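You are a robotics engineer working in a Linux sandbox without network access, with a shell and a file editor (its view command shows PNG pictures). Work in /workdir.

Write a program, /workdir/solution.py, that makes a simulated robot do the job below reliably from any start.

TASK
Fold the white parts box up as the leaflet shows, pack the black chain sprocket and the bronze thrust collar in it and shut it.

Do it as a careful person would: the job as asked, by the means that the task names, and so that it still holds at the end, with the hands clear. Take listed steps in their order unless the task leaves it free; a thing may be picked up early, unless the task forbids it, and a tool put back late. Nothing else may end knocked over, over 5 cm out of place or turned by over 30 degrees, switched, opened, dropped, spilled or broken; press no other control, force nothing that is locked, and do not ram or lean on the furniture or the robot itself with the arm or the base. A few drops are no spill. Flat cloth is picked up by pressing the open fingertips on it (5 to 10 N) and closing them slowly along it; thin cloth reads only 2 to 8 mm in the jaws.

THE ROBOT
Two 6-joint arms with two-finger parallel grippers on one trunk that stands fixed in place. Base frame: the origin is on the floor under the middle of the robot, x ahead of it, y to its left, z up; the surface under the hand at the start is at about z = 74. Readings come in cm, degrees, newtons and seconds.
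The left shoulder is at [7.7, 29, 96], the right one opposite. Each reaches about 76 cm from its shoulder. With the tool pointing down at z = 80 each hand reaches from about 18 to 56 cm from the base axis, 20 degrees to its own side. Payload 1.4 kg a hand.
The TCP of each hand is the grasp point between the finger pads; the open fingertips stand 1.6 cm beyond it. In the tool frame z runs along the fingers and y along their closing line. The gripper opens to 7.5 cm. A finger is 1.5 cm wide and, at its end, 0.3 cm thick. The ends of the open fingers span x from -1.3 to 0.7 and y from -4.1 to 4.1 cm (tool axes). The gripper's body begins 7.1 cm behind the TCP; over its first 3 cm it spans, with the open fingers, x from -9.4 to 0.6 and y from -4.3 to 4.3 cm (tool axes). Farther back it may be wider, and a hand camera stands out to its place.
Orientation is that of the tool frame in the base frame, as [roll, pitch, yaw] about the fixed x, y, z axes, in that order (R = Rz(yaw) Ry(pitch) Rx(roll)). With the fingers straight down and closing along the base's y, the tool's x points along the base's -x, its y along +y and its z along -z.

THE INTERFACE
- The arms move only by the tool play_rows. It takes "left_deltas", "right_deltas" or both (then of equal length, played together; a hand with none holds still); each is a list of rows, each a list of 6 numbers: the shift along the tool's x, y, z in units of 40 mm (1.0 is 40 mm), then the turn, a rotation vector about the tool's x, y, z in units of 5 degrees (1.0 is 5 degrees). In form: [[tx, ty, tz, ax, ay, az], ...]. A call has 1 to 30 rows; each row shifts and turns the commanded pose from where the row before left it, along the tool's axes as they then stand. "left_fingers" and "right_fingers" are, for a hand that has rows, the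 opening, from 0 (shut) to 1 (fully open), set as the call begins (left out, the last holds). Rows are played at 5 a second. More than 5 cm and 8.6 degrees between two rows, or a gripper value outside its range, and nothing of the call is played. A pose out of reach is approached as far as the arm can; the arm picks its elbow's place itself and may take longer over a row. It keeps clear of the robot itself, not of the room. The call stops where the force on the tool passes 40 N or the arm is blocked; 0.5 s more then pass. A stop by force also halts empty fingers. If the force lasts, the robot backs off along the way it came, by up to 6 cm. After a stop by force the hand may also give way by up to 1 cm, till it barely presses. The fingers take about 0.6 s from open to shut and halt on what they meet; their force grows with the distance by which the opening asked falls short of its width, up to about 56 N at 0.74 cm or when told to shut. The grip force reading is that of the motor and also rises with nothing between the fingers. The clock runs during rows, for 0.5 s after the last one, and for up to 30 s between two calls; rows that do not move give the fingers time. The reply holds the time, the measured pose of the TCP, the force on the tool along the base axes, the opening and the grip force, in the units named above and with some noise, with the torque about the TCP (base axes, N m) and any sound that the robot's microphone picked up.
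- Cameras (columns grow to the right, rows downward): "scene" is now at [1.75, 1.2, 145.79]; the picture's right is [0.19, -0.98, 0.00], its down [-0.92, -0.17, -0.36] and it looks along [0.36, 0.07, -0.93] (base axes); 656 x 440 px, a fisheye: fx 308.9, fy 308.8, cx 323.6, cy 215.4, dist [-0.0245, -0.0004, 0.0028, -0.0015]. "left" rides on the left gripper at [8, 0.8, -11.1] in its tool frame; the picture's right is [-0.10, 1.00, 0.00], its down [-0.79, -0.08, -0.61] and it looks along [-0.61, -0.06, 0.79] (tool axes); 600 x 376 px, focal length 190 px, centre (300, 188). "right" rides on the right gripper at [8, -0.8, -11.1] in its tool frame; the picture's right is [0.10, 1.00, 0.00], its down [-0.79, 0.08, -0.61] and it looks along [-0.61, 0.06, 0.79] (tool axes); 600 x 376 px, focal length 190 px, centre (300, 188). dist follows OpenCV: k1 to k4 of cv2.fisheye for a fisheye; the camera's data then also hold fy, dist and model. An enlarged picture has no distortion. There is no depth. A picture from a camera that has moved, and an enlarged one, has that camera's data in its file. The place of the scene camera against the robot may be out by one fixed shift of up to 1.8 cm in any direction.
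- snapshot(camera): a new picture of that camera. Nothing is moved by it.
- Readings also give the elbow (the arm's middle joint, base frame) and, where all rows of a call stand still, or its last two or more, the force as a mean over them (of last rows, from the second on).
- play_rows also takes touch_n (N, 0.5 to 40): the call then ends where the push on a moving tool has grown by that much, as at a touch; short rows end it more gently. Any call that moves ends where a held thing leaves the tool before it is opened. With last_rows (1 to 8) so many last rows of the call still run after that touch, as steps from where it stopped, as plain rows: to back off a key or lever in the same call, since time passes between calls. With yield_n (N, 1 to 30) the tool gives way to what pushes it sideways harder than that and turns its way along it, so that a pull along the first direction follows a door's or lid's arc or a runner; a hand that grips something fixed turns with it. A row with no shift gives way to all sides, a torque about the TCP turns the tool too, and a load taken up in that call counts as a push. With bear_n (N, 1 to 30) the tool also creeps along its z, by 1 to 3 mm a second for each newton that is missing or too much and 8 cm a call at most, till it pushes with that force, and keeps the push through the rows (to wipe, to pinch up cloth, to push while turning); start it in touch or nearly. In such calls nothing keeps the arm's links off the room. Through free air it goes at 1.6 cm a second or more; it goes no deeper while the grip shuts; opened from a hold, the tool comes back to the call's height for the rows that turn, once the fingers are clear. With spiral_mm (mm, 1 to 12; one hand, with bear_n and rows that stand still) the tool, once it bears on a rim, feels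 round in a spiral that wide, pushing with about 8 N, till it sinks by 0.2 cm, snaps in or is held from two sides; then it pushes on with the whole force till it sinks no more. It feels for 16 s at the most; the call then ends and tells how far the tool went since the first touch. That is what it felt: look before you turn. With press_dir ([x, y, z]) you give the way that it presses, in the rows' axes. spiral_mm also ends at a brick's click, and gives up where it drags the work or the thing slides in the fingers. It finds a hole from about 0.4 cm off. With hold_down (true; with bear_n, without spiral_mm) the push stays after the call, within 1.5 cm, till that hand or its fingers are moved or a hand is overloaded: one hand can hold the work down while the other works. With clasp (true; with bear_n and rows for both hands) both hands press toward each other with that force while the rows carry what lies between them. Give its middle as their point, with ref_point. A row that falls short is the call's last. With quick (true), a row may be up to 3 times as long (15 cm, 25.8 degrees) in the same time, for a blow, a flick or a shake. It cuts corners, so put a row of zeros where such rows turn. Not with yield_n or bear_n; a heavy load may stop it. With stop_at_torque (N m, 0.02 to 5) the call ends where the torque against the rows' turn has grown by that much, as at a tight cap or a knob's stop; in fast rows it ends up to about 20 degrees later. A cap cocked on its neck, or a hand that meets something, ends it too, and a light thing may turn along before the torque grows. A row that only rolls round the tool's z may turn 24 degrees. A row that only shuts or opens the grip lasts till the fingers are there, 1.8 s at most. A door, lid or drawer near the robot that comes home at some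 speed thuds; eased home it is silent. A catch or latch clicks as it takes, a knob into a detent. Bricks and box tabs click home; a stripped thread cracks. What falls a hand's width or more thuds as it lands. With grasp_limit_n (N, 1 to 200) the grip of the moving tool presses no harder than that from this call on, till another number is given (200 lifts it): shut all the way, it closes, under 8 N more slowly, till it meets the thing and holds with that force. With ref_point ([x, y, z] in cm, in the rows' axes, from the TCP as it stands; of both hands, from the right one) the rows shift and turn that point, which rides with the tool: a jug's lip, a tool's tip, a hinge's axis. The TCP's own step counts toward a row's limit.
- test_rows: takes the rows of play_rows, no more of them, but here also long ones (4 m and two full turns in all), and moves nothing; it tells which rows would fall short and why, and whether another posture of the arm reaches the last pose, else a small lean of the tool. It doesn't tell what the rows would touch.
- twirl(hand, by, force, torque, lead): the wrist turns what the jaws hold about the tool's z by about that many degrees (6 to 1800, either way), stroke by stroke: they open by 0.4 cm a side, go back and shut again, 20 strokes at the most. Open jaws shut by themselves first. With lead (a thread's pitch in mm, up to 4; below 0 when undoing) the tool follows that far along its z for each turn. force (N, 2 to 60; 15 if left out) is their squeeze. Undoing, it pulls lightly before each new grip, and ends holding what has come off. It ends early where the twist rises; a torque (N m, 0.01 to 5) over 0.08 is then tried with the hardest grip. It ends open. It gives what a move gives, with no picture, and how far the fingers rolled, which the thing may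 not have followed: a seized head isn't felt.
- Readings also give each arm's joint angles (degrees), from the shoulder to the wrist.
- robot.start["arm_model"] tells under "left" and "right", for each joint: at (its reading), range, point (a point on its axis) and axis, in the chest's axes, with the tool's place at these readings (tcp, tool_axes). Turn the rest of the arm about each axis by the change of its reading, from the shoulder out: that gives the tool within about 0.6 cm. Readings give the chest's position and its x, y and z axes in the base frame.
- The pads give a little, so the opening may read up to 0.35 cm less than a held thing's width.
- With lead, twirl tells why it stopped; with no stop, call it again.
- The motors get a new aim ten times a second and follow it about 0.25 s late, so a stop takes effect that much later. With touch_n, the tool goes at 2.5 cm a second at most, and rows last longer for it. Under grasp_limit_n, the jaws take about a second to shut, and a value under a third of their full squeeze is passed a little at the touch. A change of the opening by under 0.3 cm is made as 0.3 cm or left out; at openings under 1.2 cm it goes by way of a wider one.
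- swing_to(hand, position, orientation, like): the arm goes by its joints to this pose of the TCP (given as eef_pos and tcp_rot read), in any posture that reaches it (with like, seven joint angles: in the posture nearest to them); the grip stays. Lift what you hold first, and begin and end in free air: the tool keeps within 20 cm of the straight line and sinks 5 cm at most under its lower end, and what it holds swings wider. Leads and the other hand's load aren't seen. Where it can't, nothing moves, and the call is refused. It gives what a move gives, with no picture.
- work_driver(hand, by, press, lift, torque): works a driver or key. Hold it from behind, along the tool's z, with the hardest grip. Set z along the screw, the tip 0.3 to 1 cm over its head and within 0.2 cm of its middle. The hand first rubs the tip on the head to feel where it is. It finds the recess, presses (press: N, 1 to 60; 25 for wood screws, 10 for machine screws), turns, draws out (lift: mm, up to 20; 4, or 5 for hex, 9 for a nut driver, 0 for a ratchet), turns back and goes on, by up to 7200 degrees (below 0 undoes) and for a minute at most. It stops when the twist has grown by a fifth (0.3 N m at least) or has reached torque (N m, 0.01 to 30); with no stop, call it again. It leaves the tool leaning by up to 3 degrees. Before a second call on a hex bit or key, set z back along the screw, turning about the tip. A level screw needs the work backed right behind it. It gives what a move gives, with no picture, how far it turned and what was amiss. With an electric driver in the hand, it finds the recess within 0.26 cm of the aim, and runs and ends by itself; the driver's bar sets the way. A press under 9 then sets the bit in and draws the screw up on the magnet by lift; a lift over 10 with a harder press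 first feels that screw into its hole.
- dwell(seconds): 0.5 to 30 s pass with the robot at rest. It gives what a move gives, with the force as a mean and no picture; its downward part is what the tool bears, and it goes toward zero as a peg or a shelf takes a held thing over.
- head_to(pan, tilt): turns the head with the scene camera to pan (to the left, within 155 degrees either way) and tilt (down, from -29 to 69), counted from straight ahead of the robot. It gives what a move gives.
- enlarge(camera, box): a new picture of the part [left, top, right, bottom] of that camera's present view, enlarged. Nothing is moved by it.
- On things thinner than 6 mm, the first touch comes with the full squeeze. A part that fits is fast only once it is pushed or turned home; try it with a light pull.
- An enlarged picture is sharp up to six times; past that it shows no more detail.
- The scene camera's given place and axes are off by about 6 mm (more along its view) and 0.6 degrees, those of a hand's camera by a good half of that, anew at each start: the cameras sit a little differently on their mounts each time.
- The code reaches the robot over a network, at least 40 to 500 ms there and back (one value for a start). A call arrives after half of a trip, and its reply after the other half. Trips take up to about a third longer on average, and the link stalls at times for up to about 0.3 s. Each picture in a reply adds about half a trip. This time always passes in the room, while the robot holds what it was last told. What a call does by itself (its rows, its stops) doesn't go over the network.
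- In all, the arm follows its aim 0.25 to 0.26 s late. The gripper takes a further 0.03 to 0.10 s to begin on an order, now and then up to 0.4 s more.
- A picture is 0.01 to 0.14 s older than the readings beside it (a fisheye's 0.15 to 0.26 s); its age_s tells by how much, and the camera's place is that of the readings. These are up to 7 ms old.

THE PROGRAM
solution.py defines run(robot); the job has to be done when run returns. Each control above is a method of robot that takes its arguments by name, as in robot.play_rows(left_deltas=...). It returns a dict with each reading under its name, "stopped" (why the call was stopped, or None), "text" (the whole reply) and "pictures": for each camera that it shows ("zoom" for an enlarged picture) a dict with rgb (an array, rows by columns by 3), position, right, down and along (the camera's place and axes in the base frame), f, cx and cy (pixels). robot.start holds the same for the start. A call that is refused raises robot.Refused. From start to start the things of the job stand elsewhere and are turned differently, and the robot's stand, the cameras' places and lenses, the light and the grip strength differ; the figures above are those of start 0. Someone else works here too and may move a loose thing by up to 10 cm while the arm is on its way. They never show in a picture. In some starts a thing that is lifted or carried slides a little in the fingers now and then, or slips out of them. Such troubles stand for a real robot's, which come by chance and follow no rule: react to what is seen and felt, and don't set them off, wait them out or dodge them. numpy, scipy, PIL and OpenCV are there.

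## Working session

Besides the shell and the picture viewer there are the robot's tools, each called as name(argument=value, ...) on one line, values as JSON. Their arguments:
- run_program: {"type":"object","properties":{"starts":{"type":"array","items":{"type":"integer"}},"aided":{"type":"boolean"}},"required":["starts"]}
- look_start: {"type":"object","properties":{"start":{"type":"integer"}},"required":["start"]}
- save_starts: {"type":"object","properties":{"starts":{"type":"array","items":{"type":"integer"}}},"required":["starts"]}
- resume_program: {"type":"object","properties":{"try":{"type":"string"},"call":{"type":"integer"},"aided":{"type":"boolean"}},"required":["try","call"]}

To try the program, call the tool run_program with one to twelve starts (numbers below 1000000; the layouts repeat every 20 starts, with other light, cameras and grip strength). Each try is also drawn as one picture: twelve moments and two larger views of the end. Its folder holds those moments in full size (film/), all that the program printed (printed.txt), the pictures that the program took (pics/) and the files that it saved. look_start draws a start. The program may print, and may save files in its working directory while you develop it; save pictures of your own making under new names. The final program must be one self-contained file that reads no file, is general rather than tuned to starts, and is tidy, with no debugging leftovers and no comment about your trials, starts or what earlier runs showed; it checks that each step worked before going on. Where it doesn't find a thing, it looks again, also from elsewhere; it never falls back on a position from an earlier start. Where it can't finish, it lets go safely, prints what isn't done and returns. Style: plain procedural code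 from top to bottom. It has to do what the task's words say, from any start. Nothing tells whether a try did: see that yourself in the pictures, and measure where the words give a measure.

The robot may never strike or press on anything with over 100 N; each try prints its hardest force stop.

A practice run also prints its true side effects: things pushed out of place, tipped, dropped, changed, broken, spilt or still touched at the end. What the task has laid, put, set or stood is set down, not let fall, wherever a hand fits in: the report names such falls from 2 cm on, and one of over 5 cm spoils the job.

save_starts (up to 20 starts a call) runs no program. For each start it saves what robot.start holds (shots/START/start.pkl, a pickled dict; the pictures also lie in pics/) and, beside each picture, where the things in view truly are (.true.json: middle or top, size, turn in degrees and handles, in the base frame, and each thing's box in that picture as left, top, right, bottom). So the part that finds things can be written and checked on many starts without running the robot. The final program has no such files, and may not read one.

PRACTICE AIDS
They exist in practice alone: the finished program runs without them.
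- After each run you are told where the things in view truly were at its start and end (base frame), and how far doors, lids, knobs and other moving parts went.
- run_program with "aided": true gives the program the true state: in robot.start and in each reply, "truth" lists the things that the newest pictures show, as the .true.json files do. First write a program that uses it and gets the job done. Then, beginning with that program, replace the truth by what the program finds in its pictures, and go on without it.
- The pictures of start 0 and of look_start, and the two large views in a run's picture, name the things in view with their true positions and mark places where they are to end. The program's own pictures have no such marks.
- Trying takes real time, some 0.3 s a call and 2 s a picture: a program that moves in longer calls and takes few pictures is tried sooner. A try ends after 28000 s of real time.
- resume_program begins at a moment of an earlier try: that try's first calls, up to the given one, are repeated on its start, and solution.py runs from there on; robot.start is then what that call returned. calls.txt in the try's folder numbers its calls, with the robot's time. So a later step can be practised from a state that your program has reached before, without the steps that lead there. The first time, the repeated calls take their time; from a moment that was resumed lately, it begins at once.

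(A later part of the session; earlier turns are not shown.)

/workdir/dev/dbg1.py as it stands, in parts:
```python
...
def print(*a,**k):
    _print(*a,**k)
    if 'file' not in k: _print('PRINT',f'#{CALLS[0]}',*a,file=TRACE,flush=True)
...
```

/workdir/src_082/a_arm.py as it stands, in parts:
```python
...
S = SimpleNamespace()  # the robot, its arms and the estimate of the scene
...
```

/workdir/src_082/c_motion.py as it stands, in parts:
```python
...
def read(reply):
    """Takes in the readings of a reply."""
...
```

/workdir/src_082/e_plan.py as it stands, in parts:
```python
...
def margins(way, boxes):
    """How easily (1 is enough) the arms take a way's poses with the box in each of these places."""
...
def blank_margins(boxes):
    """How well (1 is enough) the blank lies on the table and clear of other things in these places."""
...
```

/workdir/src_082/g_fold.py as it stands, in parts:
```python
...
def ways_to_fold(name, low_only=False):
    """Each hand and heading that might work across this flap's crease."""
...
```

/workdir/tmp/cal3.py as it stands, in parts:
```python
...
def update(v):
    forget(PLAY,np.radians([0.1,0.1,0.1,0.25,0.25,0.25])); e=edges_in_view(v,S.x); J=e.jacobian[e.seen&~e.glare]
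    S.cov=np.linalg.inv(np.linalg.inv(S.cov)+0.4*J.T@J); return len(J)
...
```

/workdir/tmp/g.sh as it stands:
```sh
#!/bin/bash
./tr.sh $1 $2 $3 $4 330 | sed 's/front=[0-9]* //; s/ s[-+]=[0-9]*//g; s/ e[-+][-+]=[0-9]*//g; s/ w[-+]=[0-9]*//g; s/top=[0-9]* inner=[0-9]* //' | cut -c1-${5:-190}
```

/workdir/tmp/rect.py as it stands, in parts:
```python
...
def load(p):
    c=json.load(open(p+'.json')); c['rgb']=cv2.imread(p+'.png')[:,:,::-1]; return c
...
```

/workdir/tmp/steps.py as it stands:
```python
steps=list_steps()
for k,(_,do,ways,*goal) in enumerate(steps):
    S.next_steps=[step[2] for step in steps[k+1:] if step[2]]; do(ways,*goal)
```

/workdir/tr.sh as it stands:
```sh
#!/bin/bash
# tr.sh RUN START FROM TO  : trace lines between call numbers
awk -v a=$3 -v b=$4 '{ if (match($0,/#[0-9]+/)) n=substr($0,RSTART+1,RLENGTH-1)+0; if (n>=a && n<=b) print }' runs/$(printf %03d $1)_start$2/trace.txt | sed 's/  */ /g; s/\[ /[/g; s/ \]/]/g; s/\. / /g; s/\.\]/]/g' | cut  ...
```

```bash
cd /workdir && export OMP_NUM_THREADS=1 && cat > tmp/m1.py <<'EOF'
import sys,json,pickle,glob,time
src=''.join(open(f).read() for f in sorted(glob.glob('src/[a-y]_*.py')))
exec(compile(src,'SRC','exec'))
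np.set_printoptions(precision=1, suppress=True, linewidth=220)
keep,_=pickle.load(open('runs/082_start28/ck_1.pkl','rb')); vars(S).update(keep)
print(S.x[:3],S.leaflet,S.table_edge)
xs,ys=np.arange(30,45,1.5),np.arange(-9,13,3.0)
for yaw in (27,19):
  boxes=np.stack(np.meshgrid(xs,ys,np.radians(yaw)),-1).reshape(-1,3)
  bm=blank_margins(boxes).reshape(len(ys),-1)
  e=[np.max([margins(w,boxes) for w in ways_to_fold(('side',s))],0).reshape(len(ys),-1) for s in (1,-1)]
  print(yaw,xs)
  for i,y in enumerate(ys): print(f'{y:4.0f}',' '.join(f'{v:4.1f}' for v in np.clip(bm[i],-9,9)),'|',' '.join(f'{v:4.1f}' for v in np.clip(e[0][i],-9,9)),'|',' '.join(f'{v:4.1f}' for v in np.clip(e[1][i],-9,9)))
EOF
python3 tmp/m1.py; cat dry.py | head -80
```

```text
[36.7  5.2  0.5] namespace(foot=array([52.8, 28.5, 74. ], dtype=float32), half_width=np.float32(22.756023), axes=array([[ 0.2,  0.9,  0.3],
       [-1. ,  0.1,  0.1],
       [ 0. , -0.3,  0.9]])) 20.0
27 [30.  31.5 33.  34.5 36.  37.5 39.  40.5 42.  43.5]
  -9 -6.2 -4.7 -3.2 -1.9 -2.7 -3.1 -3.3 -3.7 -3.8 -3.4 |  4.1  3.5  2.7  1.8 -0.2 -3.7 -3.7 -3.7 -3.7 -3.7 | -3.3 -1.2 -0.5  0.3  0.2 -0.7 -1.7 -2.9 -3.7 -3.7
  -6 -6.2 -4.7 -3.2 -1.7 -0.4 -0.7 -1.3 -2.0 -2.3 -3.2 |  3.4  2.6  1.6 -1.1 -3.7 -3.7 -3.7 -3.7 -3.7 -3.7 | -3.4 -1.8 -0.5  0.1 -0.8 -1.7 -2.9 -3.7 -3.7 -3.7
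  -3 -6.2 -4.7 -3.2 -1.7 -0.2  1.3  1.1  0.4 -0.5 -1.0 |  3.8  2.7  0.4 -3.7 -3.7 -3.7 -3.7 -3.7 -3.7 -3.7 | -3.4 -0.5 -0.1 -0.1  0.7 -3.2 -3.7 -3.7 -3.7 -3.7
   0 -6.2 -4.7 -3.2 -1.7 -0.2  1.3  2.8  2.3  1.5  0.1 |  3.9  4.1  3.0  1.6 -3.7 -3.7 -3.7 -3.7 -3.7 -3.7 | -0.0 -0.5 -0.9 -0.1  0.7  1.1 -3.7 -3.7 -3.7 -3.7
   3 -6.2 -4.7 -3.2 -1.7 -0.2  1.3  2.1  1.3  0.5 -0.9 |  3.9  4.9  4.1  3.1  1.7 -3.7 -3.7 -3.7 -3.7 -3.7 | -1.0 -1.9 -0.9 -0.2  0.6  1.9  0.9 -2.5 -3.7 -3.7
   6 -6.2 -4.7 -3.2 -1.7 -0.2  1.3  1.4  0.3 -0.5 -1.9 |  3.9  5.4  4.1  2.7  1.3 -0.1 -3.7 -3.7 -3.7 -3.7 | -2.8 -2.2 -0.9 -0.2  0.6  1.9  1.9  0.3 -2.4 -3.7
   9 -6.2 -4.7 -3.2 -1.7 -0.2  1.3  0.3 -0.5 -1.9 -2.9 |  3.9  5.0  3.6  2.2  0.8 -0.5 -1.9 -3.7 -3.7 -3.7 | -3.7 -2.2 -0.9 -0.3  0.6  1.9  2.4  1.2 -0.4 -3.8
  12 -6.2 -4.7 -3.2 -1.7 -0.2  1.2 -0.2 -1.5 -2.9 -3.7 |  3.9  4.5  3.1  1.7  0.4 -1.0 -2.4 -2.9 -3.7 -3.7 | -3.7 -2.2 -0.9 -0.3  0.5  1.9  2.8  1.7  0.4 -1.3
19 [30.  31.5 33.  34.5 36.  37.5 39.  40.5 42.  43.5]
  -9 -3.5 -2.0 -0.7 -1.9 -3.0 -3.4 -3.6 -3.7 -3.6 -3.6 |  3.5  3.9  3.3  2.4  1.3 -3.7 -3.7 -3.7 -3.7 -3.7 | -3.7 -2.9 -1.3  0.2  0.6 -0.2 -1.1 -2.2 -3.6 -3.7
  -6 -3.5 -2.0 -0.5 -0.1 -0.8 -1.4 -1.9 -1.9 -2.5 -2.8 |  2.4  2.8  2.4  1.3 -3.7 -3.7 -3.7 -3.7 -3.7 -3.7 | -1.1 -0.3 -1.4  0.1 -0.1 -1.1 -2.1 -3.5 -3.7 -3.7
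  -3 -3.5 -2.0 -0.5  1.0  1.7  1.1  0.8  0.5  0.1 -0.4 |  2.2  1.9  1.1 -3.7 -3.7 -3.7 -3.7 -3.7 -3.7 -3.7 | -2.4 -0.2 -0.8 -0.2 -1.1 -2.2 -3.6 -3.7 -3.7 -3.7
   0 -3.5 -2.0 -0.5  1.0  2.5  3.9  3.6  2.6  1.5  0.2 |  3.7  2.6  0.7 -3.7 -3.7 -3.7 -3.7 -3.7 -3.7 -3.7 | -0.9 -1.9 -1.7 -0.2  0.4 -2.3 -3.7 -3.7 -3.7 -3.7
   3 -3.5 -2.0 -0.5  1.0  2.5  4.0  2.9  1.9  0.7 -0.6 |  4.7  3.8  2.9  1.6 -3.7 -3.7 -3.7 -3.7 -3.7 -3.7 | -3.3 -3.2 -1.7 -0.2  0.8  0.4 -1.6 -3.7 -3.8 -3.9
   6 -3.5 -2.0 -0.5  1.0  2.5  3.4  2.2  1.1 -0.3 -1.4 |  4.8  4.7  3.9  2.9  1.6 -3.7 -3.7 -3.7 -3.7 -3.7 | -4.7 -3.2 -1.7 -0.2  0.8  1.4  0.1 -1.7 -4.2 -4.3
   9 -3.5 -2.0 -0.5  1.0  2.5  2.6  1.6  0.2 -1.1 -2.1 |  4.9  5.3  4.1  2.8  1.4  0.0 -3.7 -3.7 -3.7 -3.7 | -4.8 -3.2 -1.7 -0.3  0.8  2.1  1.0 -0.3 -2.2 -4.6
  12 -3.5 -2.0 -0.5  1.0  2.5  2.2  0.8 -0.6 -1.7 -2.9 |  4.9  5.0  3.7  2.3  0.9 -0.5 -0.1 -3.7 -3.7 -3.5 | -4.8 -3.2 -1.7 -0.3  0.8  2.2  1.5  0.4 -1.0 -3.1
# offline dry run: usage dry.py START [steps-expression]; ideal robot, no vision
import sys,json,pickle,glob,time,traceback
src=''.join(open(f).read() for f in sorted(glob.glob('src/[a-y]_*.py'))); exec(compile(src,'SRC','exec'))
np.set_printoptions(precision=1,suppress=True,linewidth=200)
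n=int(sys.argv[1]); st=pickle.load(open(f'shots/{n}/start.pkl','rb')); T={}
for c in ['scene','left','right']:
    for t in json.load(open(f'shots/{n}/pics/000_{c}.true.json'))['things']: T[t['name']]=t
LAY=[(39,14.9,6),(43.1,10.2,0),(40.1,18.2,12),(38.8,12.5,9),(31.2,20.8,-15),(38.7,28.8,0),(39.1,4.6,0),(43.4,20.4,14),(30,4,19),(32.4,17.6,30),(40.4,20.8,7),(28.4,18.3,-17),(40.9,16.2,-27),(39.6,19.6,-4),(32.9,12.2,-37),(31.9,14.1,25),(41.6,17.3,23),(30.7,15.1,-17),(28.8,29.9,-160),(33.8,5.4,-4)]
S.arms={h:make_arm(st,h) for h in HANDS}; read(dict(st,stopped=None)); x,y,a=LAY[n]; start_estimate(x,y,np.radians(a)); S.safe_height=8; S.next_steps=[]
try: R=json.load(open('tmp/room.json'))[str(n)]
except Exception: R=dict(edge=min(25,x-8),foot=[{0:65,8:48,6:51}.get(n,57),25],yaw=-90,parts=[T[k]['centre'][:2] for k in ('black chain sprocket','bronze thrust collar') if k in T])
S.table_edge=R['edge']; S.table_end=R['end']; S.leaflet=SimpleNamespace(foot=np.array([*R['foot'],TABLE]),axes=spin(2,np.radians(R['yaw']+90))@spin(1,np.radians(15))@spin(2,-np.pi/2),half_width=22)
S.parts=[np.array(p) for p in R['parts']]
CLOCK=[0,0]; LAST=[None]
def panel_gap(c,r):
    turns,shifts=panel_frames(S.x)[:2]; out={}
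    for k,nm in enumerate(NAMES):
        if abs(turns[k][2,2])>.99 and shifts[k][2]<TABLE+.5 and turns[k][2,2]>0: continue
        p=(c-shifts[k])@turns[k]; o=np.array(PANELS[nm][3]); s=np.roll(o,-1,0)-o; w=s[:,::-1]*[1,-1]/norm(s)[:,None]
        b=np.maximum((p[...,:2]@w.T-(o*w).sum(1)).max(-1),0); out[nm]=(np.hypot(b,p[...,2])-r-.15).min()
    return out
def play(arm,aims,opening=None,force=None,at=TIP,**o):
    if opening is not None: arm.opening=max(opening,.2)
    S.heard='click'
    if opening==0 and o.get('grasp_limit_n')==12: arm.opening=6.7
    Q=np.array(aims); Qt=Q+sag(arm,Q); c,r=balls(arm,Qt,arm.opening); c2,r2=balls(other(arm),other(arm).aim,other(arm).opening)
    w=[(norm(c[:,:,None]-c2)-r[:,None]-r2).min(),(room_gap(c)-r).min(),slack(arm,Q).min(),(c[:,2:,2]-r[2:]).min()-TABLE]
    f=sys._getframe(1)
    while f.f_code.co_name in('move','glide','<listcomp>','pin','touch_down','travel','rise','park'): f=f.f_back
    mine=f.f_locals.get('way',f.f_locals.get('work')); nm=getattr(mine,'name',None)
    skip=[k for k in NAMES if nm in lineage(k) or k in lineage(nm)[:3]*(nm in('inner','lid','flap','back'))] if nm and mine.arm is arm else []
    hit={k:round(float(g),1) for k,g in panel_gap(c,r).items() if g<0 and k not in skip and f.f_code.co_name not in('drag','carry')}
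    hit={k:g for k,g in hit.items() if not (f.f_code.co_name in('roll_over','snap_tabs') and k[0]=='ear' and k[2]<0)}
    if w[0]<4.5 or w[1]<.7 or w[2]<1 or w[3]<0 or hit: print('  TIGHT',f.f_code.co_name,f.f_lineno-f.f_code.co_firstlineno,arm.hand[0],'arms/room/joint/table',np.round(w,1),hit)
    arm.aim=arm.sent=arm.q=Q[-1]; CLOCK[0]+=0.2*len(Q)+0.8*(1+(len(Q)-1)//30); CLOCK[1]+=1; return True
def look(arm): CLOCK[0]+=.6; S.doubt={}
S.doubt={}; S.way=None
def picture(c): return None
def find_discs(v,xs,ys): return [np.array([xs.mean(),ys.mean()])]
def see(*a,**k): return True
def parts_inside(arm): return [np.array([-2.9,0,0])]*(2-len(S.parts))
def fit_fingertips(v): pass
def convey(arm,poses,**o): arm.opening=2.8; move(arm,poses,**o)
def wrap(name):
    f=globals()[name]
    def g(*a,**k):
        t=time.time(); r=f(*a,**k)
        if name in('drag','carry'): print(' ',name,a[0].arm.hand[0],'to',S.x[:2],np.degrees(S.x[2]).round())
        elif name=='station': LAST[0]=r; CLOCK[0]+=time.time()-t
        else: print(f'{CLOCK[0]:.0f}s {CLOCK[1]}',name,getattr(a[0][0],'name','') if a else '',LAST[0] and LAST[0].arm.hand[0],f'cpu {time.time()-t:.1f}')
        return r
    globals()[name]=g
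for k in 'drag carry station fold_flap fold_ear roll_front pack shut_lid'.split():
    if k in globals(): wrap(k)
_pick_up=pick_up
def pick_up(work,tilt):
    _pick_up(work,tilt); S.x[SLOT[work.name]]=np.radians(20)
def watch_lid(way,**r):
    return lid_slope()+(20 if getattr(S,'tucked',0) and lid_slope()<158 else 0)
_push_flap=push_flap
def push_flap(*a): _push_flap(*a); S.tucked=1
_prise=prise
def prise(work,most):
    a=angle(work.name); _prise(work,most)
    S.x[SLOT[work.name]]=np.radians(18 if work.name=='inner' else 24 if a<5 else 62 if most<120 else 72)
def why(ways,box):
    box=np.array([[box[0],box[1],np.radians(box[2])]]); turn,shift=spin(2,box[0,2]),np.r_[box[0,:2],TABLE]
    for way in sorted(ways,key=lambda w:-margins(w,box)[0])[:4]:
        out=[]; B=[]
        for arm,poses,op in way.poses:
            p,R=map(np.array,zip(*poses)); q=aims_for(arm,p@turn.T+shift,turn@R); sl=slack(arm,q); k=sl.argmin(); room=np.degrees(np.minimum(q[k]-arm.limits[:,0],arm.limits[:,1]-q[k]))
            c,r=balls(arm,q,op); B.append(c); out.append(f'{arm.hand[0]} slack {sl.min():.0f}@{k} J{room.argmin()+1 if room.min()<=sl.min()+.01 else "str"} room {(room_gap(c)-r).min():.1f}')
        if len(B)==2: g=(norm(B[0][:,:,None]-B[1][:,None])-r[:,None]-r).min((1,2)); out.append(f'gap {g}')
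        print('   ',*out)
def survey(ways):
    boxes=np.stack(np.meshgrid(np.arange(26,47,1.5),np.arange(-12,36,3.),np.radians(np.arange(-48,49,8))),-1).reshape(-1,3); P,S.parts=S.parts,[]; boxes=boxes[blank_margins(boxes)>.7]; S.parts=P
    m=np.max([margins(w,boxes) for w in ways],0); o=m.argmax(); print('  n>1',(m>1).sum(),'of',len(m),'best',boxes[o,:2],np.degrees(boxes[o,2]).round(),m[o].round(1)); return boxes,m
def zoom(*a): pass
checkpoint=zoom
for arm in S.arms.values(): arm.aim=arm.sent=arm.q=parked(arm,0); arm.adrift=False; arm.force=np.zeros(3); arm.lag=np.zeros(6)
```

```bash
cd /workdir && for s in 20 29 33 35 19 30 21 24 26 18; do echo "--- $s"; grep -n "STOP\|PRINT\|force on the tool passed" runs/082_start$s/trace.txt | grep -v " real \| end " | sed 's/  */ /g; s/\[ /[/g; s/ \]/]/g; s/\. / /g; s/\.\]/]/g; s/front=[0-9]* //; s/ e[-+][-+]=[0-9]*//g; s/top=[0-9]* inner=[0-9]* //; s/the force on the tool passed its limit at/F/; s/(the readings.*one//' | grep -v ">>" | cut -c1-165; done
```

```text
--- 20
34:PRINT #37 the part isn't in the fingers; trying again
--- 29
43:#46 set_down:5 r [-19.9 -41.8 1.3] d [0 0 0] F [-3 0 10] op 3.76 g 0 STOP tip [34.2 -28.5 75.3] est [[59.7, -4.3], [48.2, -4.3]] bla[35.7, -28.3, 74.8]t0 bro[49.8
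44:PRINT #46 the right hand stopped short: stopped in row 1 (right hand): F 40 N ; trying again
46:#48 let_go:6 r [-19.7 -42 1.3] d [0 0 0] F [-1 1 4] op 3.54 g 0 STOP B[32.4, 17.6, 74.1],30,0
55:#61 take:11 r [4.5 -27.4 5.5] d [1.3 0.1 -0.2] F [-8 -1 1] op 7.50 g 0 STOP tip [49.3 -3.1 79.3] est [[33.5, -28.8], [48.9, -3.0]] bla[35.9, -28.9, 74.8]t0 bro[49
56:PRINT #61 a pose is out of the right arm's reach; trying again
58:#63 let_go:11 r [4.5 -27.4 5.5] d [1.3 0.1 -0.4] F [-2 0 -0] op 7.50 g 0 STOP B[32.4, 17.6, 74.1],30,0
59:#63 rise:5 r [4.5 -27.4 5.5] d [1.3 0.1 -0.4] F [-2 0 -0] op 7.50 g 0 STOP B[32.4, 17.6, 74.1],30,0
60:#63 rise:5 r [4.5 -27.4 5.5] d [1.3 0.1 -0.4] F [-2 0 -0] op 7.50 g 0 STOP B[32.4, 17.6, 74.1],30,0
--- 33
146:#142 prise:10 l [6.2 -0 1.5] d [0 0 0] F [-1 1 1] op 1.92 g 1 STOP inner=21 s+=120 B[34.7, 20.7, 74.1],-5,0
147:PRINT #142 the left hand stopped short: stopped in row 9 (left hand): F 40 N ; trying again
483:#453 pick_up:7 l [-3.5 30.1 0.3] d [0 0 0] F [1 -0 4] op 4.22 g 5 STOP s-=90 w-=91 s+=89 w+=96 B[40.2, 3.6, 74.2],2,0
--- 35
95:#95 pick_up:7 l [10.7 -0.1 0.2] d [0 0 0] F [-1 0 4] op 5.00 g 7 STOP inner=22 B[37.9, 20.7, 74.1],32,0
384:#362 prise:10 l [5 22 1.3] d [0 0 0] F [-0 0 3] op 1.01 g 1 STOP inner=92 s-=91 s+=89 w+=144 B[35.4, 3.0, 74.2],2,0
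385:PRINT #362 the left hand stopped short: stopped in row 9 (left hand): the arm was blocked; the commanded pose is now the measured one; trying again
422:#400 pick_up:7 l [-9.8 22.2 0.2] d [0 0 0] F [-2 1 6] op 4.23 g 8 STOP s-=90 s+=89 w+=94 B[39.8, 3.3, 74.2],4,0
--- 19
44:PRINT #49 a part isn't where it was; trying again
89:#96 pick_up:7 l [0.2 -16.9 0.3] d [0 0 0] F [1 -1 0] op 4.78 g 1 STOP B[33.5, 11.8, 74.2],-4,0
405:#387 pick_up:7 l [-9.3 22.5 0.1] d [0 0 0] F [-1 0 1] op 5.02 g 0 STOP s-=90 s+=91 w+=94 B[38.9, 6.6, 74.2],5,0
437:#418 pick_up:7 l [-9.1 22.1 0.4] d [0 0 0] F [-1 0 2] op 4.15 g 4 STOP s-=90 w-=4 s+=91 w+=94 B[42.6, -2.6, 74.2],20,0
--- 30
84:#85 pick_up:7 l [10.4 0.2 0.2] d [0 0 0] F [-0 0 4] op 4.99 g 3 STOP inner=21 B[40.2, 21.1, 74.1],7,0
95:#95 pick_up:7 l [10.1 0.2 0.3] d [0 0 0] F [0 -1 2] op 4.94 g 3 STOP inner=21 s+=2 B[39.3, 21.1, 74.1],7,0
120:#118 pick_up:7 l [9.6 0.4 0.4] d [0 0 0] F [0 0 2] op 4.97 g 4 STOP inner=21 s+=6 B[37.2, 20.9, 74.1],9,0
131:#128 pick_up:7 l [10.2 0.1 0.4] d [0 0 0] F [1 -0 3] op 5.08 g 6 STOP inner=21 s+=7 B[36.6, 20.8, 74.1],9,0
142:#138 pick_up:7 l [9.8 0.1 0.4] d [0 0 0] F [-0 1 1] op 6.34 g 0 STOP inner=21 s+=6 B[34.5, 20.7, 74.1],8,0
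415:PRINT #392 the tabs haven't clicked; trying again
463:#440 pick_up:7 l [9.2 22.2 0.3] d [0 0 0] F [1 1 2] op 4.15 g 4 STOP s-=90 s+=91 w+=2 B[35.7, 2.4, 74.2],-2,0
--- 21
24:#26 take:11 r [8.1 -27.4 8] d [-0 0.3 1.4] F [0 0 3] op 7.49 g 0 STOP tip [51.5 -16.1 83.3] est [[53.8, -15.5], [36.6, -13.5]] bla[53.2, -16.7, 74.8]t0 bro[38.2, 
25:PRINT #26 a pose is out of the right arm's reach; trying again
145:#145 prise:10 l [6.4 -0 1.4] d [0 0 0] F [-2 0 3] op 2.41 g 1 STOP inner=22 s+=103 B[33.8, 22.5, 74.2],-1,0
146:PRINT #145 the left hand stopped short: stopped in row 9 (left hand): F 47 N ; trying again
566:PRINT #535 the ('wing', 1) won't stay up; trying again
--- 24
96:#96 pick_up:7 l [10.4 -0.2 0.2] d [0 0 0] F [0 -1 4] op 4.96 g 4 STOP inner=22 B[35.5, 21.3, 74.1],-13,0
107:#106 pick_up:7 l [10.2 -0.1 0.3] d [0 0 0] F [0 -1 3] op 5.04 g 6 STOP inner=22 s+=2 B[34.6, 21.5, 74.1],-14,0
120:#118 pick_up:11 l [9.3 -0.3 1.9] d [0 0 0] F [-3 -0 4] op 4.95 g 0 STOP inner=22 s+=6 B[33.6, 21.7, 74.1],-14,0
149:#144 unpin:1 l [8.1 0.1 3] d [0 0 0] F [0 0 1] op 5.61 g 0 STOP inner=22 s+=39 B[31.1, 22.6, 74.2],-16,0
150:PRINT #144 the left hand stopped short: stopped in row 2 (left hand): F 40 N ; trying again
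172:#168 prise:10 l [6.6 0 1.5] d [0 0 0] F [0 -1 -1] op 2.36 g 1 STOP inner=22 s+=113 B[30.9, 22.6, 74.1],-16,0
173:PRINT #168 the left hand stopped short: stopped in row 9 (left hand): F 43 N ; trying again
192:PRINT #189 the box isn't seen; trying again
458:#438 pick_up:7 l [9.3 22.2 0.3] d [0 0 0] F [1 1 4] op 4.24 g 8 STOP inner=91 s-=89 s+=89 w+=2 B[33.4, 9.5, 74.2],1,0
--- 26
43:PRINT #48 a part isn't where it was; trying again
--- 18
42:PRINT #47 a part isn't where it was; trying again
```

```bash
cd /workdir && ./tr.sh 82 24 88 200 150 | grep -v "travel\|>>\|pin:2" | sed 's/inner=22 //'
```

```text
#88 rise:5 l [0 -16.7 8] d [0.1 -0 0] F [-1 1 -3] op 7.50 g 0 B[35.7, 21.2, 74.2],-13,0
 look 12 #90 l ok=True 157/1.00 dpose [0.1 0.1] 0.0 {} 0.4s B[35.7, 21.2, 74.2],-13,0
== 170 #90 CHECKPOINT 1 B[35.7, 21.2, 74.2],-13,0
 look 13 #92 l ok=True 125/0.97 dpose [0 0.2] 0.1 {} 0.1s B[35.7, 21.2, 74.2],-13,0
#94 pin:3 l [10 0 -0.3] d [-0.3 -0.1 0.6] F [-2 -1 10] op 7.48 g 0 B[35.7, 21.2, 74.2],-13,0
#95 pin:4 l [10 0 0] d [-0.4 -0.2 0.2] F [-3 0 20] op 7.47 g 0 B[35.7, 21.2, 74.2],-13,0
#96 pick_up:7 l [10.4 -0.2 0.2] d [0 0 0] F [0 -1 4] op 4.96 g 4 STOP B[35.5, 21.3, 74.1],-13,0
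#97 unpin:1 l [10.6 0 0.2] d [-0 -0.1 0.1] F [2 -1 7] op 7.45 g 0 B[35.2, 21.3, 74.1],-13,0
== 186 #98 pick_up s+ l 0 B[35.1, 21.4, 74.1],-13,0
#99 rise:5 l [10.5 0 8] d [0.3 0.1 -0] F [-0 1 -2] op 7.46 g 0 B[35.1, 21.4, 74.1],-13,0
 look 14 #102 l ok=True 120/1.00 dpose [-0.1 0.1] -0.3 {} 0.4s B[35.1, 21.4, 74.1],-13,0
#104 pin:3 l [10 0 -0.2] d [-0.3 0.1 0.5] F [-1 1 8] op 7.44 g 0 B[35.1, 21.4, 74.1],-13,0
#105 pin:4 l [10 0 0.1] d [-0.3 -0 0] F [-2 1 19] op 7.44 g 0 B[35.1, 21.4, 74.1],-13,0
#106 pick_up:7 l [10.2 -0.1 0.3] d [0 0 0] F [0 -1 3] op 5.04 g 6 STOP s+=2 B[34.6, 21.5, 74.1],-14,0
#107 unpin:1 l [10.6 0 0.2] d [-0.4 -0.2 0.1] F [-5 -0 5] op 7.49 g 0 B[34.3, 21.6, 74.2],-13,0
== 202 #108 pick_up s+ l 1.5 B[34.2, 21.6, 74.2],-13,0
#109 rise:5 l [10.5 0 8] d [0.3 -0.1 -0.1] F [0 1 -3] op 7.50 g 0 B[34.2, 21.6, 74.2],-13,0
 look 15 #112 l ok=True 111/1.00 dpose [-0 0.1] -0.3 {} 0.4s B[34.2, 21.6, 74.2],-13,0
#114 pin:3 l [10 0 -0.4] d [0 -0 0.8] F [-3 -1 11] op 7.48 g 0 B[34.2, 21.6, 74.2],-13,0
#115 pin:4 l [10 0 -0.1] d [-0 -0.1 0.4] F [-2 -1 21] op 7.46 g 0 B[34.2, 21.6, 74.2],-13,0
#116 pick_up:7 l [9.7 0 0] d [0.9 -0.1 -0] F [5 1 22] op 5.04 g 4 B[34.4, 21.6, 74.1],-14,0
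#117 pick_up:11 l [9.8 0 0.5] d [0.6 0.1 0.1] F [7 0 19] op 5.04 g 4 s+=9 B[34.4, 21.6, 74.1],-14,0
#118 pick_up:11 l [9.3 -0.3 1.9] d [0 0 0] F [-3 -0 4] op 4.95 g 0 STOP s+=6 B[33.6, 21.7, 74.1],-14,0
#119 unpin:1 l [9.9 0 2.5] d [0.3 -0.3 0.3] F [3 -2 5] op 7.47 g 0 s+=6 B[33.6, 21.7, 74.1],-14,0
== 225 #120 pick_up s+ l -1.5 s+=6 B[33.4, 21.8, 74.2],-14,0
#121 rise:5 l [10.5 0 8] d [0 -0.2 -0.5] F [-0 -1 -3] op 7.50 g 0 s+=6 B[33.4, 21.8, 74.2],-14,0
 look 16 #124 l ok=True 97/0.96 dpose [-0 0.2] -0.3 {} 0.4s s+=6 B[33.4, 21.8, 74.2],-14,0
#126 pin:3 l [10 0 -0.1] d [-0.3 0 0.4] F [1 0 9] op 7.50 g 0 s+=6 B[33.4, 21.8, 74.1],-14,0
#127 pin:4 l [10 0 0.2] d [-0.4 -0.1 -0] F [3 -0 19] op 7.48 g 0 s+=6 B[33.4, 21.8, 74.1],-14,0
#128 pick_up:7 l [9.7 0 0.3] d [-0.1 -0.2 -0.1] F [6 -0 22] op 5.26 g 16 s+=8 B[32.8, 22.0, 74.1],-15,0
#129 pick_up:11 l [9.8 0 0.5] d [-0.3 -0.1 -0.1] F [4 0 20] op 5.24 g 16 s+=13 B[32.8, 22.0, 74.1],-15,0
#130 pick_up:11 l [8.9 0 1.9] d [-0.7 -0 -0.3] F [-2 -1 27] op 5.12 g 15 s+=52 B[32.8, 22.0, 74.1],-15,0
#131 pick_up:13 l [8.9 0 1.9] d [-0.3 -0 0.2] F [-4 -1 21] op 5.12 g 15 s+=53 B[32.8, 22.0, 74.1],-15,0
#132 unpin:1 l [9.9 0 2.5] d [0.2 -0.1 0.4] F [-1 -0 2] op 7.47 g 0 s+=27 B[32.8, 22.0, 74.1],-15,0
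== 252 #133 pick_up s+ l 3 s+=27 B[32.7, 22.0, 74.2],-15,0
#134 rise:5 l [10.5 0 8] d [0.5 -0.3 0.4] F [0 -0 -2] op 7.50 g 0 s+=27 B[32.7, 22.0, 74.2],-15,0
 look 17 #136 l ok=True 93/0.92 dpose [-0.1 0.1] -0.2 {} 0.4s s+=27 B[32.7, 22.0, 74.2],-15,0
#138 pin:3 l [9.4 0 -0.1] d [-0.4 0.1 0.4] F [-2 -0 10] op 7.50 g 0 s+=23 B[32.6, 22.1, 74.1],-15,0
#139 pin:4 l [9.4 0 0.2] d [-0.5 0.1 0.1] F [0 1 14] op 7.50 g 0 s+=23 B[32.6, 22.1, 74.1],-15,0
#140 prise:6 l [9.1 0 0.2] d [-0.1 0.1 0.1] F [4 -0 19] op 7.10 g 10 s+=24 B[32.6, 22.1, 74.1],-16,0
#141 prise:9 l [9 0 0.5] d [-0.3 0.1 -0] F [5 -1 20] op 6.77 g 10 s+=32 B[32.5, 22.1, 74.1],-16,0
#142 prise:10 l [7.9 0 2.4] d [0 0 -0.1] F [-1 0 4] op 4.82 g 1 s+=63 B[31.1, 22.6, 74.1],-16,0
#143 prise:11 l [7.9 0 2.4] d [-0.7 0.1 -0.3] F [-1 1 22] op 4.14 g 14 s+=67 B[31.1, 22.6, 74.1],-16,0
#144 unpin:1 l [8.1 0.1 3] d [0 0 0] F [0 0 1] op 5.61 g 0 STOP s+=39 B[31.1, 22.6, 74.2],-16,0
PRINT #144 the left hand stopped short: stopped in row 2 (left hand): the force on the tool passed its limit at 40 N (the readings are from after the 
#145 let_go:10 l [8.1 0.1 3] d [0.2 0.1 0.2] F [-1 -0 -2] op 7.48 g 0 s+=39 B[31.1, 22.6, 74.1],-16,0
#146 let_go:11 l [5.3 0 5.9] d [-1.1 0.2 -0.8] F [3 1 -3] op 7.50 g 0 s+=39 B[31.1, 22.6, 74.2],-16,0
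#147 rise:5 l [5.3 0 9] d [-0.1 -0 -0.2] F [1 0 -3] op 7.50 g 0 s+=39 B[31.1, 22.6, 74.2],-16,0
#148 park:3 l [-8.5 18.4 23.7] d [0.1 0 -0.4] F [1 -1 -2] op 7.50 g 0 s+=39 B[31.1, 22.6, 74.2],-16,0
== 288 #150 let_go s+=39 B[31.1, 22.6, 74.2],-16,0
 look 18 #152 s ok=True 217/0.92 dpose [-0.1 0] -0.2 {'s+': -3.0} 0.4s s+=39 B[31.1, 22.6, 74.2],-16,0
 look 19 #156 l ok=True 92/0.96 dpose [-0.1 -0] -0.2 {} 0.1s s+=39 B[31.1, 22.6, 74.2],-16,0
#157 bend:4 l [10.4 0 1.6] d [-0 -0 0] F [1 1 2] op 4.30 g 0 s+=39 B[31.1, 22.6, 74.2],-16,0
#158 bend:5 l [10.4 0 1.6] d [-0 -0.1 0.1] F [3 -0 8] op 1.96 g 15 s+=42 B[31.1, 22.6, 74.1],-16,0
#159 bend:7 l [10.4 0 1.6] d [-0.1 -0.1 -0] F [-2 -0 2] op 4.30 g 0 s+=39 B[31.1, 22.6, 74.2],-16,0
#160 bend:8 l [11.3 0 5.8] d [-0.1 -0.2 -0.2] F [1 -1 -2] op 4.30 g 0 s+=39 B[31.1, 22.6, 74.2],-16,0
== 308 #160 bend s+ l 132 s+=39 B[31.1, 22.6, 74.2],-16,0
 look 20 #162 l ok=True 88/0.96 dpose [-0.1 -0] -0.1 {} 0.3s s+=39 B[31.1, 22.6, 74.2],-16,0
#164 pin:3 l [8.7 0 -0.1] d [-0.4 0.1 0.4] F [-0 -0 10] op 7.50 g 0 s+=38 B[31.0, 22.6, 74.1],-16,0
#165 pin:4 l [8.7 0 0.2] d [-0.5 0.1 0.1] F [1 1 14] op 7.48 g 0 s+=38 B[31.0, 22.6, 74.1],-16,0
#166 prise:6 l [8.5 0 0.2] d [-1 0 0] F [4 1 20] op 5.71 g 2 s+=58 B[31.1, 22.6, 74.1],-16,0
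#167 prise:9 l [8.9 0 0.5] d [-2.6 0 -0.2] F [3 -0 22] op 3.41 g 2 s+=84 B[31.1, 22.6, 74.1],-16,0
#168 prise:10 l [6.6 0 1.5] d [0 0 0] F [0 -1 -1] op 2.36 g 1 STOP s+=113 B[30.9, 22.6, 74.1],-16,0
PRINT #168 the left hand stopped short: stopped in row 9 (left hand): the force on the tool passed its limit at 43 N (the readings are from after the 
#169 let_go:10 l [6.6 0 1.5] d [0.6 -0.1 0.5] F [3 0 5] op 4.85 g 0 s+=86 B[30.6, 22.8, 74.1],-17,0
#170 let_go:11 l [4.3 -0.1 4.8] d [-1.4 0.6 -0.6] F [2 -0 -2] op 4.85 g 0 s+=64 B[27.4, 24.5, 74.2],-20,0
#171 rise:5 l [4.3 -0.1 9] d [-0.2 0.4 0.1] F [0 1 -3] op 4.85 g 0 s+=64 B[27.4, 24.5, 74.2],-20,0
#172 park:3 l [-7.2 18.1 23.7] d [0.3 0.1 -0.3] F [-3 -3 -2] op 4.85 g 0 s+=64 B[27.4, 24.5, 74.2],-20,0
== 333 #174 let_go s+=64 B[27.4, 24.5, 74.2],-20,0
 look 21 #176 s ok=True 188/0.92 dpose [-0 -0.1] 0.4 {} 0.5s s+=64 B[27.4, 24.5, 74.2],-20,0
 look 22 #180 l ok=True 89/0.96 dpose [-0 -0.1] 0.4 {} 0.1s s+=64 B[27.4, 24.5, 74.2],-20,0
#181 carry:2 l [8 0 3.2] d [0.4 -0.2 0.2] F [-0 -0 4] op 5.00 g 0 s+=33 B[26.5, 25.3, 74.2],-22,0
#182 carry:3 l [8 0 3.2] d [0.3 -0.3 -0] F [0 -0 2] op 0.00 g 42 s+=48 B[26.4, 25.4, 74.2],-22,0
#183 carry:7 l [8 0 3.2] d [-0.1 -0.2 0.2] F [-4 -0 1] op 0.00 g 43 s+=48 B[31.4, 26.1, 74.2],-15,0
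#184 carry:8 l [8 0 3.2] d [0 -0.2 0.3] F [2 -1 1] op 4.00 g 0 s+=48 B[29.5, 25.4, 74.2],-16,0
== 351 #184 carry [38 33 0.5] s+=48 B[29.5, 25.4, 74.2],-16,0
#185 station:25 l [8 0 9] d [-0.1 -0.1 -0.2] F [-1 -1 -2] op 4.00 g 0 s+=48 B[29.4, 25.4, 74.2],-16,0
 look 23 #186 l ok=False 0/0.00 dpose [8.6 7.6] 44.4 {'s+': 14.3} 0.2s s+=48 B[29.4, 25.4, 74.2],-16,0
#187 rise:5 l [8 0 15] d [0.2 -0.2 -0.1] F [-1 -1 -2] op 4.00 g 0 s+=48 B[29.4, 25.4, 74.2],-16,0
 look 24 #188 l ok=False 0/0.00 dpose [8.6 7.6] 44.4 {'s+': 14.3} 0.2s s+=48 B[29.4, 25.4, 74.2],-16,0
#189 look:6 l [8 0 9] d [-0.4 -0 -0.2] F [-1 0 2] op 4.00 g 0 s+=48 B[29.4, 25.4, 74.2],-16,0
PRINT #189 the box isn't seen; trying again
#190 park:3 l [-3.4 3.2 23.6] d [-0.1 0.2 0.3] F [2 -1 1] op 4.00 g 0 s+=48 B[29.4, 25.4, 74.2],-16,0
== 362 #192 let_go s+=48 B[29.4, 25.4, 74.2],-16,0
 look 25 #194 s ok=True 168/0.77 dpose [0.6 -0.3] 1.4 {'s+': 13.4} 0.3s s+=48 B[29.4, 25.4, 74.2],-16,0
 look 26 #198 l ok=False 0/0.00 dpose [0.6 -0.3] 1.4 {'s+': 13.4} 0.2s s+=48 B[29.4, 25.4, 74.2],-16,0
#199 rise:5 l [9.4 0 16.1] d [0.4 -0.2 0.1] F [-0 0 -3] op 7.50 g 0 s+=48 B[29.4, 25.4, 74.2],-16,0
 look 27 #200 l ok=True 95/0.69 dpose [-0.1 -0.1] -0.2 {'s+': 13.4} 0.2s s+=48 B[29.4, 25.4, 74.2],-16,0
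```

```bash
cd /workdir && ./tr.sh 82 29 24 72 200 | grep -v ">>" | sed 's/ est \[\[[^t]*\]\]//' | cut -c1-175;  ./tr.sh 82 21 22 28 200 | cut -c1-175
```

```text
#24 park:3 r [-33 -45.7 23.8] d [-0.1 -0.1 0.2] F [4 -1 1] op 7.50 g 0 B[32.4, 17.6, 74.1],30,0
room 18.0 -34.5 [62.25 39 74] 22.556326 [-0.23 -0.97 0] [array([59.74, -4.58]), array([48.23, -4.26])] [[61.4, -4.3], [49.8, -3.9]]
mount [-0.44 0.05 0.71] [-0.06 0.14 0] [-0.03 -1.46 1.11 3.46 0.62 0.5]
mount [-0.39 0.05 0.63] [0.12 0.25 -0.03] [-0.95 -1.35 0.42 4.92 -1.43 -0.17]
#25 travel:9 r [14.1 -34 8] d [0.1 0.6 -0.3] F [-8 0 -1] op 7.50 g 0 B[32.4, 17.6, 74.1],30,0
#27 take:11 r [14.9 -33.7 5.5] d [0.1 0.1 0.5] F [-10 0 1] op 7.50 g 0 tip [60.2 -3.7 79.9] bla[61.4, -4.3, 74.8]t0 bro[49.8, -3.9, 74.8]t0
#29 take:11 r [14.8 -33.8 2.5] d [0.3 0.1 0.9] F [2 1 3] op 7.50 g 0 tip [60.4 -4.1 77.2] bla[61.4, -4.3, 74.8]t0 bro[49.8, -3.9, 74.8]t0
#30 steer:2 r [14.8 -33.8 0.6] d [0.2 0.1 0.8] F [-0 0 2] op 7.50 g 0 tip [60.4 -4.2 75.3] bla[61.4, -4.3, 74.8]t0 bro[49.8, -3.9, 74.8]t0
#31 steer:6 r [14.7 -33.8 0.1] d [0.3 0.1 0.6] F [-1 0 2] op 7.50 g 0 tip [60.4 -4.2 74.6] bla[61.4, -4.3, 74.8]t0 bro[49.8, -3.9, 74.8]t0
#32 take:14 r [14.7 -33.8 0.1] d [0.2 0 0.5] F [-2 -0 4] op 5.25 g 15 tip [60.3 -4.3 74.5] bla[61.4, -4.3, 74.8]t0 bro[49.8, -3.9, 74.8]t0
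#33 take:16 r [14.7 -33.8 0.6] d [0 0 0.2] F [-3 -0 -2] op 5.97 g 0 tip [60.3 -4.3 74.9] bla[61.4, -4.3, 74.8]t0 bro[49.8, -3.9, 74.8]t0
#34 take:14 r [14.7 -33.8 0.6] d [0.1 0 0.5] F [-3 0 -0] op 2.70 g 14 tip [60.3 -4.3 75.2] bla[61.4, -4.4, 74.8]t0 bro[49.8, -3.9, 74.8]t0
#35 take:16 r [14.7 -33.8 0.6] d [0.1 -0 0.5] F [-1 1 -2] op 3.60 g 0 tip [60.3 -4.3 75.3] bla[61.4, -4.4, 74.8]t0 bro[49.8, -3.9, 74.8]t0
#36 take:19 r [14.7 -33.8 0.1] d [0 -0 0.5] F [-2 2 7] op 3.60 g 0 tip [60.1 -4.4 74.5] bla[61.4, -4.4, 74.8]t0 bro[49.8, -3.9, 74.8]t0
#37 take:21 r [14.7 -33.8 0.1] d [0.1 -0 0.5] F [-2 1 8] op 2.74 g 10 tip [60.2 -4.4 74.5] bla[61.4, -4.4, 74.8]t0 bro[49.8, -3.9, 74.8]t0
#38 take:21 r [14.7 -33.8 0.1] d [0.1 -0 0.5] F [0 1 9] op 2.67 g 49 tip [60.2 -4.4 74.5] bla[61.4, -4.4, 74.8]t0 bro[49.8, -3.9, 74.8]t0
#39 convey:4 r [14.7 -33.8 1.3] d [-0.4 -0.1 -0.4] F [-4 0 -3] op 2.67 g 50 tip [60 -4.5 75.1] bla[61.1, -4.6, 74.8]t1 bro[49.8, -3.9, 74.8]t0
#40 convey:4 r [14.3 -33.7 2.7] d [-1.2 0.2 -1.6] F [6 -1 -3] op 2.67 g 49 tip [58.6 -4.7 75.2] bla[59.9, -5.2, 74.9]t3 bro[49.8, -3.9, 74.8]t0
#41 convey:4 r [-20.1 -41.7 2.7] d [-0.6 0.3 -0.3] F [3 -0 -4] op 2.65 g 48 tip [33.3 -28.5 76.5] bla[34.8, -28.4, 75.4]t0 bro[49.8, -3.9, 74.8]t0
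#42 convey:4 r [-20.1 -41.7 2] d [-0.6 0.3 -0.3] F [1 2 2] op 2.65 g 48 tip [33.2 -28.6 75.7] bla[34.7, -28.4, 74.8]t0 bro[49.8, -3.9, 74.8]t0
#43 steer:2 r [-20.1 -41.7 1.6] d [-0.6 0.3 0.1] F [-2 2 10] op 2.65 g 48 tip [33.3 -28.5 75.6] bla[34.8, -28.4, 74.8]t0 bro[49.8, -3.9, 74.8]t0
#44 steer:6 r [-19.8 -41.9 1.5] d [-0.2 0.2 0.1] F [-4 3 7] op 2.65 g 49 tip [34.1 -28.5 75.6] bla[35.6, -28.3, 74.8]t0 bro[49.8, -3.9, 74.8]t0
#45 convey:4 r [-19.8 -41.9 0.4] d [-0.3 0.2 0.7] F [-8 4 31] op 2.65 g 49 tip [33.9 -28.6 75.1] bla[35.6, -28.3, 74.8]t0 bro[49.8, -3.9, 74.8]t0
#46 set_down:5 r [-19.9 -41.8 1.3] d [0 0 0] F [-3 0 10] op 3.76 g 0 STOP tip [34.2 -28.5 75.3] bla[35.7, -28.3, 74.8]t0 bro[49.8, -3.9, 74.8]t0
PRINT #46 the right hand stopped short: stopped in row 1 (right hand): the force on the tool passed its limit at 40 N (the readings are from after the stop); the commanded pos
#48 let_go:6 r [-19.7 -42 1.3] d [0 0 0] F [-1 1 4] op 3.54 g 0 STOP B[32.4, 17.6, 74.1],30,0
#49 let_go:10 r [-19.8 -41.9 1.3] d [0.1 0.1 0] F [1 2 4] op 6.04 g 0 B[32.4, 17.6, 74.1],30,0
#50 let_go:11 r [-21.6 -41 4.8] d [-0 0 -0] F [3 -1 -2] op 6.04 g 0 B[32.4, 17.6, 74.1],30,0
#51 rise:5 r [-21.6 -41 9] d [0.7 -0.3 0.4] F [0 1 -3] op 6.04 g 0 B[32.4, 17.6, 74.1],30,0
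#52 park:3 r [-31.6 -43.5 23.9] d [0 -0.1 -0.2] F [-2 4 -2] op 6.04 g 0 B[32.4, 17.6, 74.1],30,0
== 86 #53 let_go B[32.4, 17.6, 74.1],30,0
 look 9 #55 s ok=True 203/0.93 dpose [-2 0.1] 0.2 {} 0.1s B[32.4, 17.6, 74.1],30,0
#58 travel:9 r [3.7 -27.3 8] d [0.9 0.4 0] F [-9 -2 -1] op 7.50 g 0 B[32.4, 17.6, 74.1],30,0
#60 take:11 r [4.5 -27.4 5.5] d [1.3 0.1 -0.2] F [-8 -1 1] op 7.50 g 0 tip [49.3 -3.1 79.3] bla[35.9, -28.9, 74.8]t0 bro[49.8, -3.9, 74.8]t0
#61 take:11 r [4.5 -27.4 5.5] d [1.3 0.1 -0.2] F [-8 -1 1] op 7.50 g 0 STOP tip [49.3 -3.1 79.3] bla[35.9, -28.9, 74.8]t0 bro[49.8, -3.9, 74.8]t0
PRINT #61 a pose is out of the right arm's reach; trying again
#63 let_go:10 r [4.5 -27.4 5.5] d [1.3 0.1 -0.4] F [-2 0 -0] op 7.50 g 0 B[32.4, 17.6, 74.1],30,0
#63 let_go:11 r [4.5 -27.4 5.5] d [1.3 0.1 -0.4] F [-2 0 -0] op 7.50 g 0 STOP B[32.4, 17.6, 74.1],30,0
#63 rise:5 r [4.5 -27.4 5.5] d [1.3 0.1 -0.4] F [-2 0 -0] op 7.50 g 0 STOP B[32.4, 17.6, 74.1],30,0
#63 rise:5 r [4.5 -27.4 5.5] d [1.3 0.1 -0.4] F [-2 0 -0] op 7.50 g 0 STOP B[32.4, 17.6, 74.1],30,0
== 100 #64 let_go B[32.4, 17.6, 74.1],30,0
 look 10 #66 s ok=True 207/0.95 dpose [-2 0.1] 0.2 {} 0.1s B[32.4, 17.6, 74.1],30,0
#69 travel:9 r [3.7 -27.2 8] d [0.6 0.5 -0.7] F [-8 -1 -0] op 7.50 g 0 B[32.4, 17.6, 74.1],30,0
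#71 take:11 r [4.5 -27.3 5.5] d [1.2 0.2 0.2] F [-8 -1 -0] op 7.50 g 0 tip [49.2 -3.1 79.6] bla[35.9, -28.9, 74.8]t0 bro[49.8, -3.9, 74.8]t0
#22 calibrate:6 r [-13.9 -13.8 8] d [0.2 0.1 0.1] F [-4 -3 1] op 7.49 g 0 B[43.1, 10.2, 74.1],0,0
 look 8 #23 r ok=True 118/0.82 dpose [-0.1 0.6] 0.9 {} 0.2s B[43.1, 10.2, 74.1],0,0
#24 park:3 r [-15.5 -49.2 23.2] d [-0.1 -0.1 0.3] F [3 1 1] op 7.49 g 0 B[43.1, 10.2, 74.1],0,0
room 23.0 -48.5 [70 6.75 74] 22.471016 [-0.15 -0.99 0] [array([51.53, -16.51]), array([36.63, -13.53])] [[53.2, -16.7], [38.2, -13.7]]
mount [-0.3 -0.15 -0.06] [-0.05 -0.16 0.34] [-0.84 -0.7 -0.36 2.08 1.02 -0.6]
mount [0.42 0.02 -0.6] [-1.24 -0.25 2.71] [2.74 -2.09 1.35 -3.4 0.78 -2.83]
#25 travel:9 r [8.1 -27.4 8] d [-0 0.3 1.4] F [0 0 3] op 7.49 g 0 B[43.1, 10.2, 74.1],0,0
#26 take:11 r [8.1 -27.4 8] d [-0 0.3 1.4] F [0 0 3] op 7.49 g 0 STOP tip [51.5 -16.1 83.3] est [[53.8, -15.5], [36.6, -13.5]] bla[53.2, -16.7, 74.8]t0 bro[38.2, -13.7, 74.8]t
PRINT #26 a pose is out of the right arm's reach; trying again
#28 park:3 r [-15.2 -49.8 23.3] d [0.7 -0.4 0] F [3 -1 1] op 7.49 g 0 B[43.1, 10.2, 74.1],0,0
```

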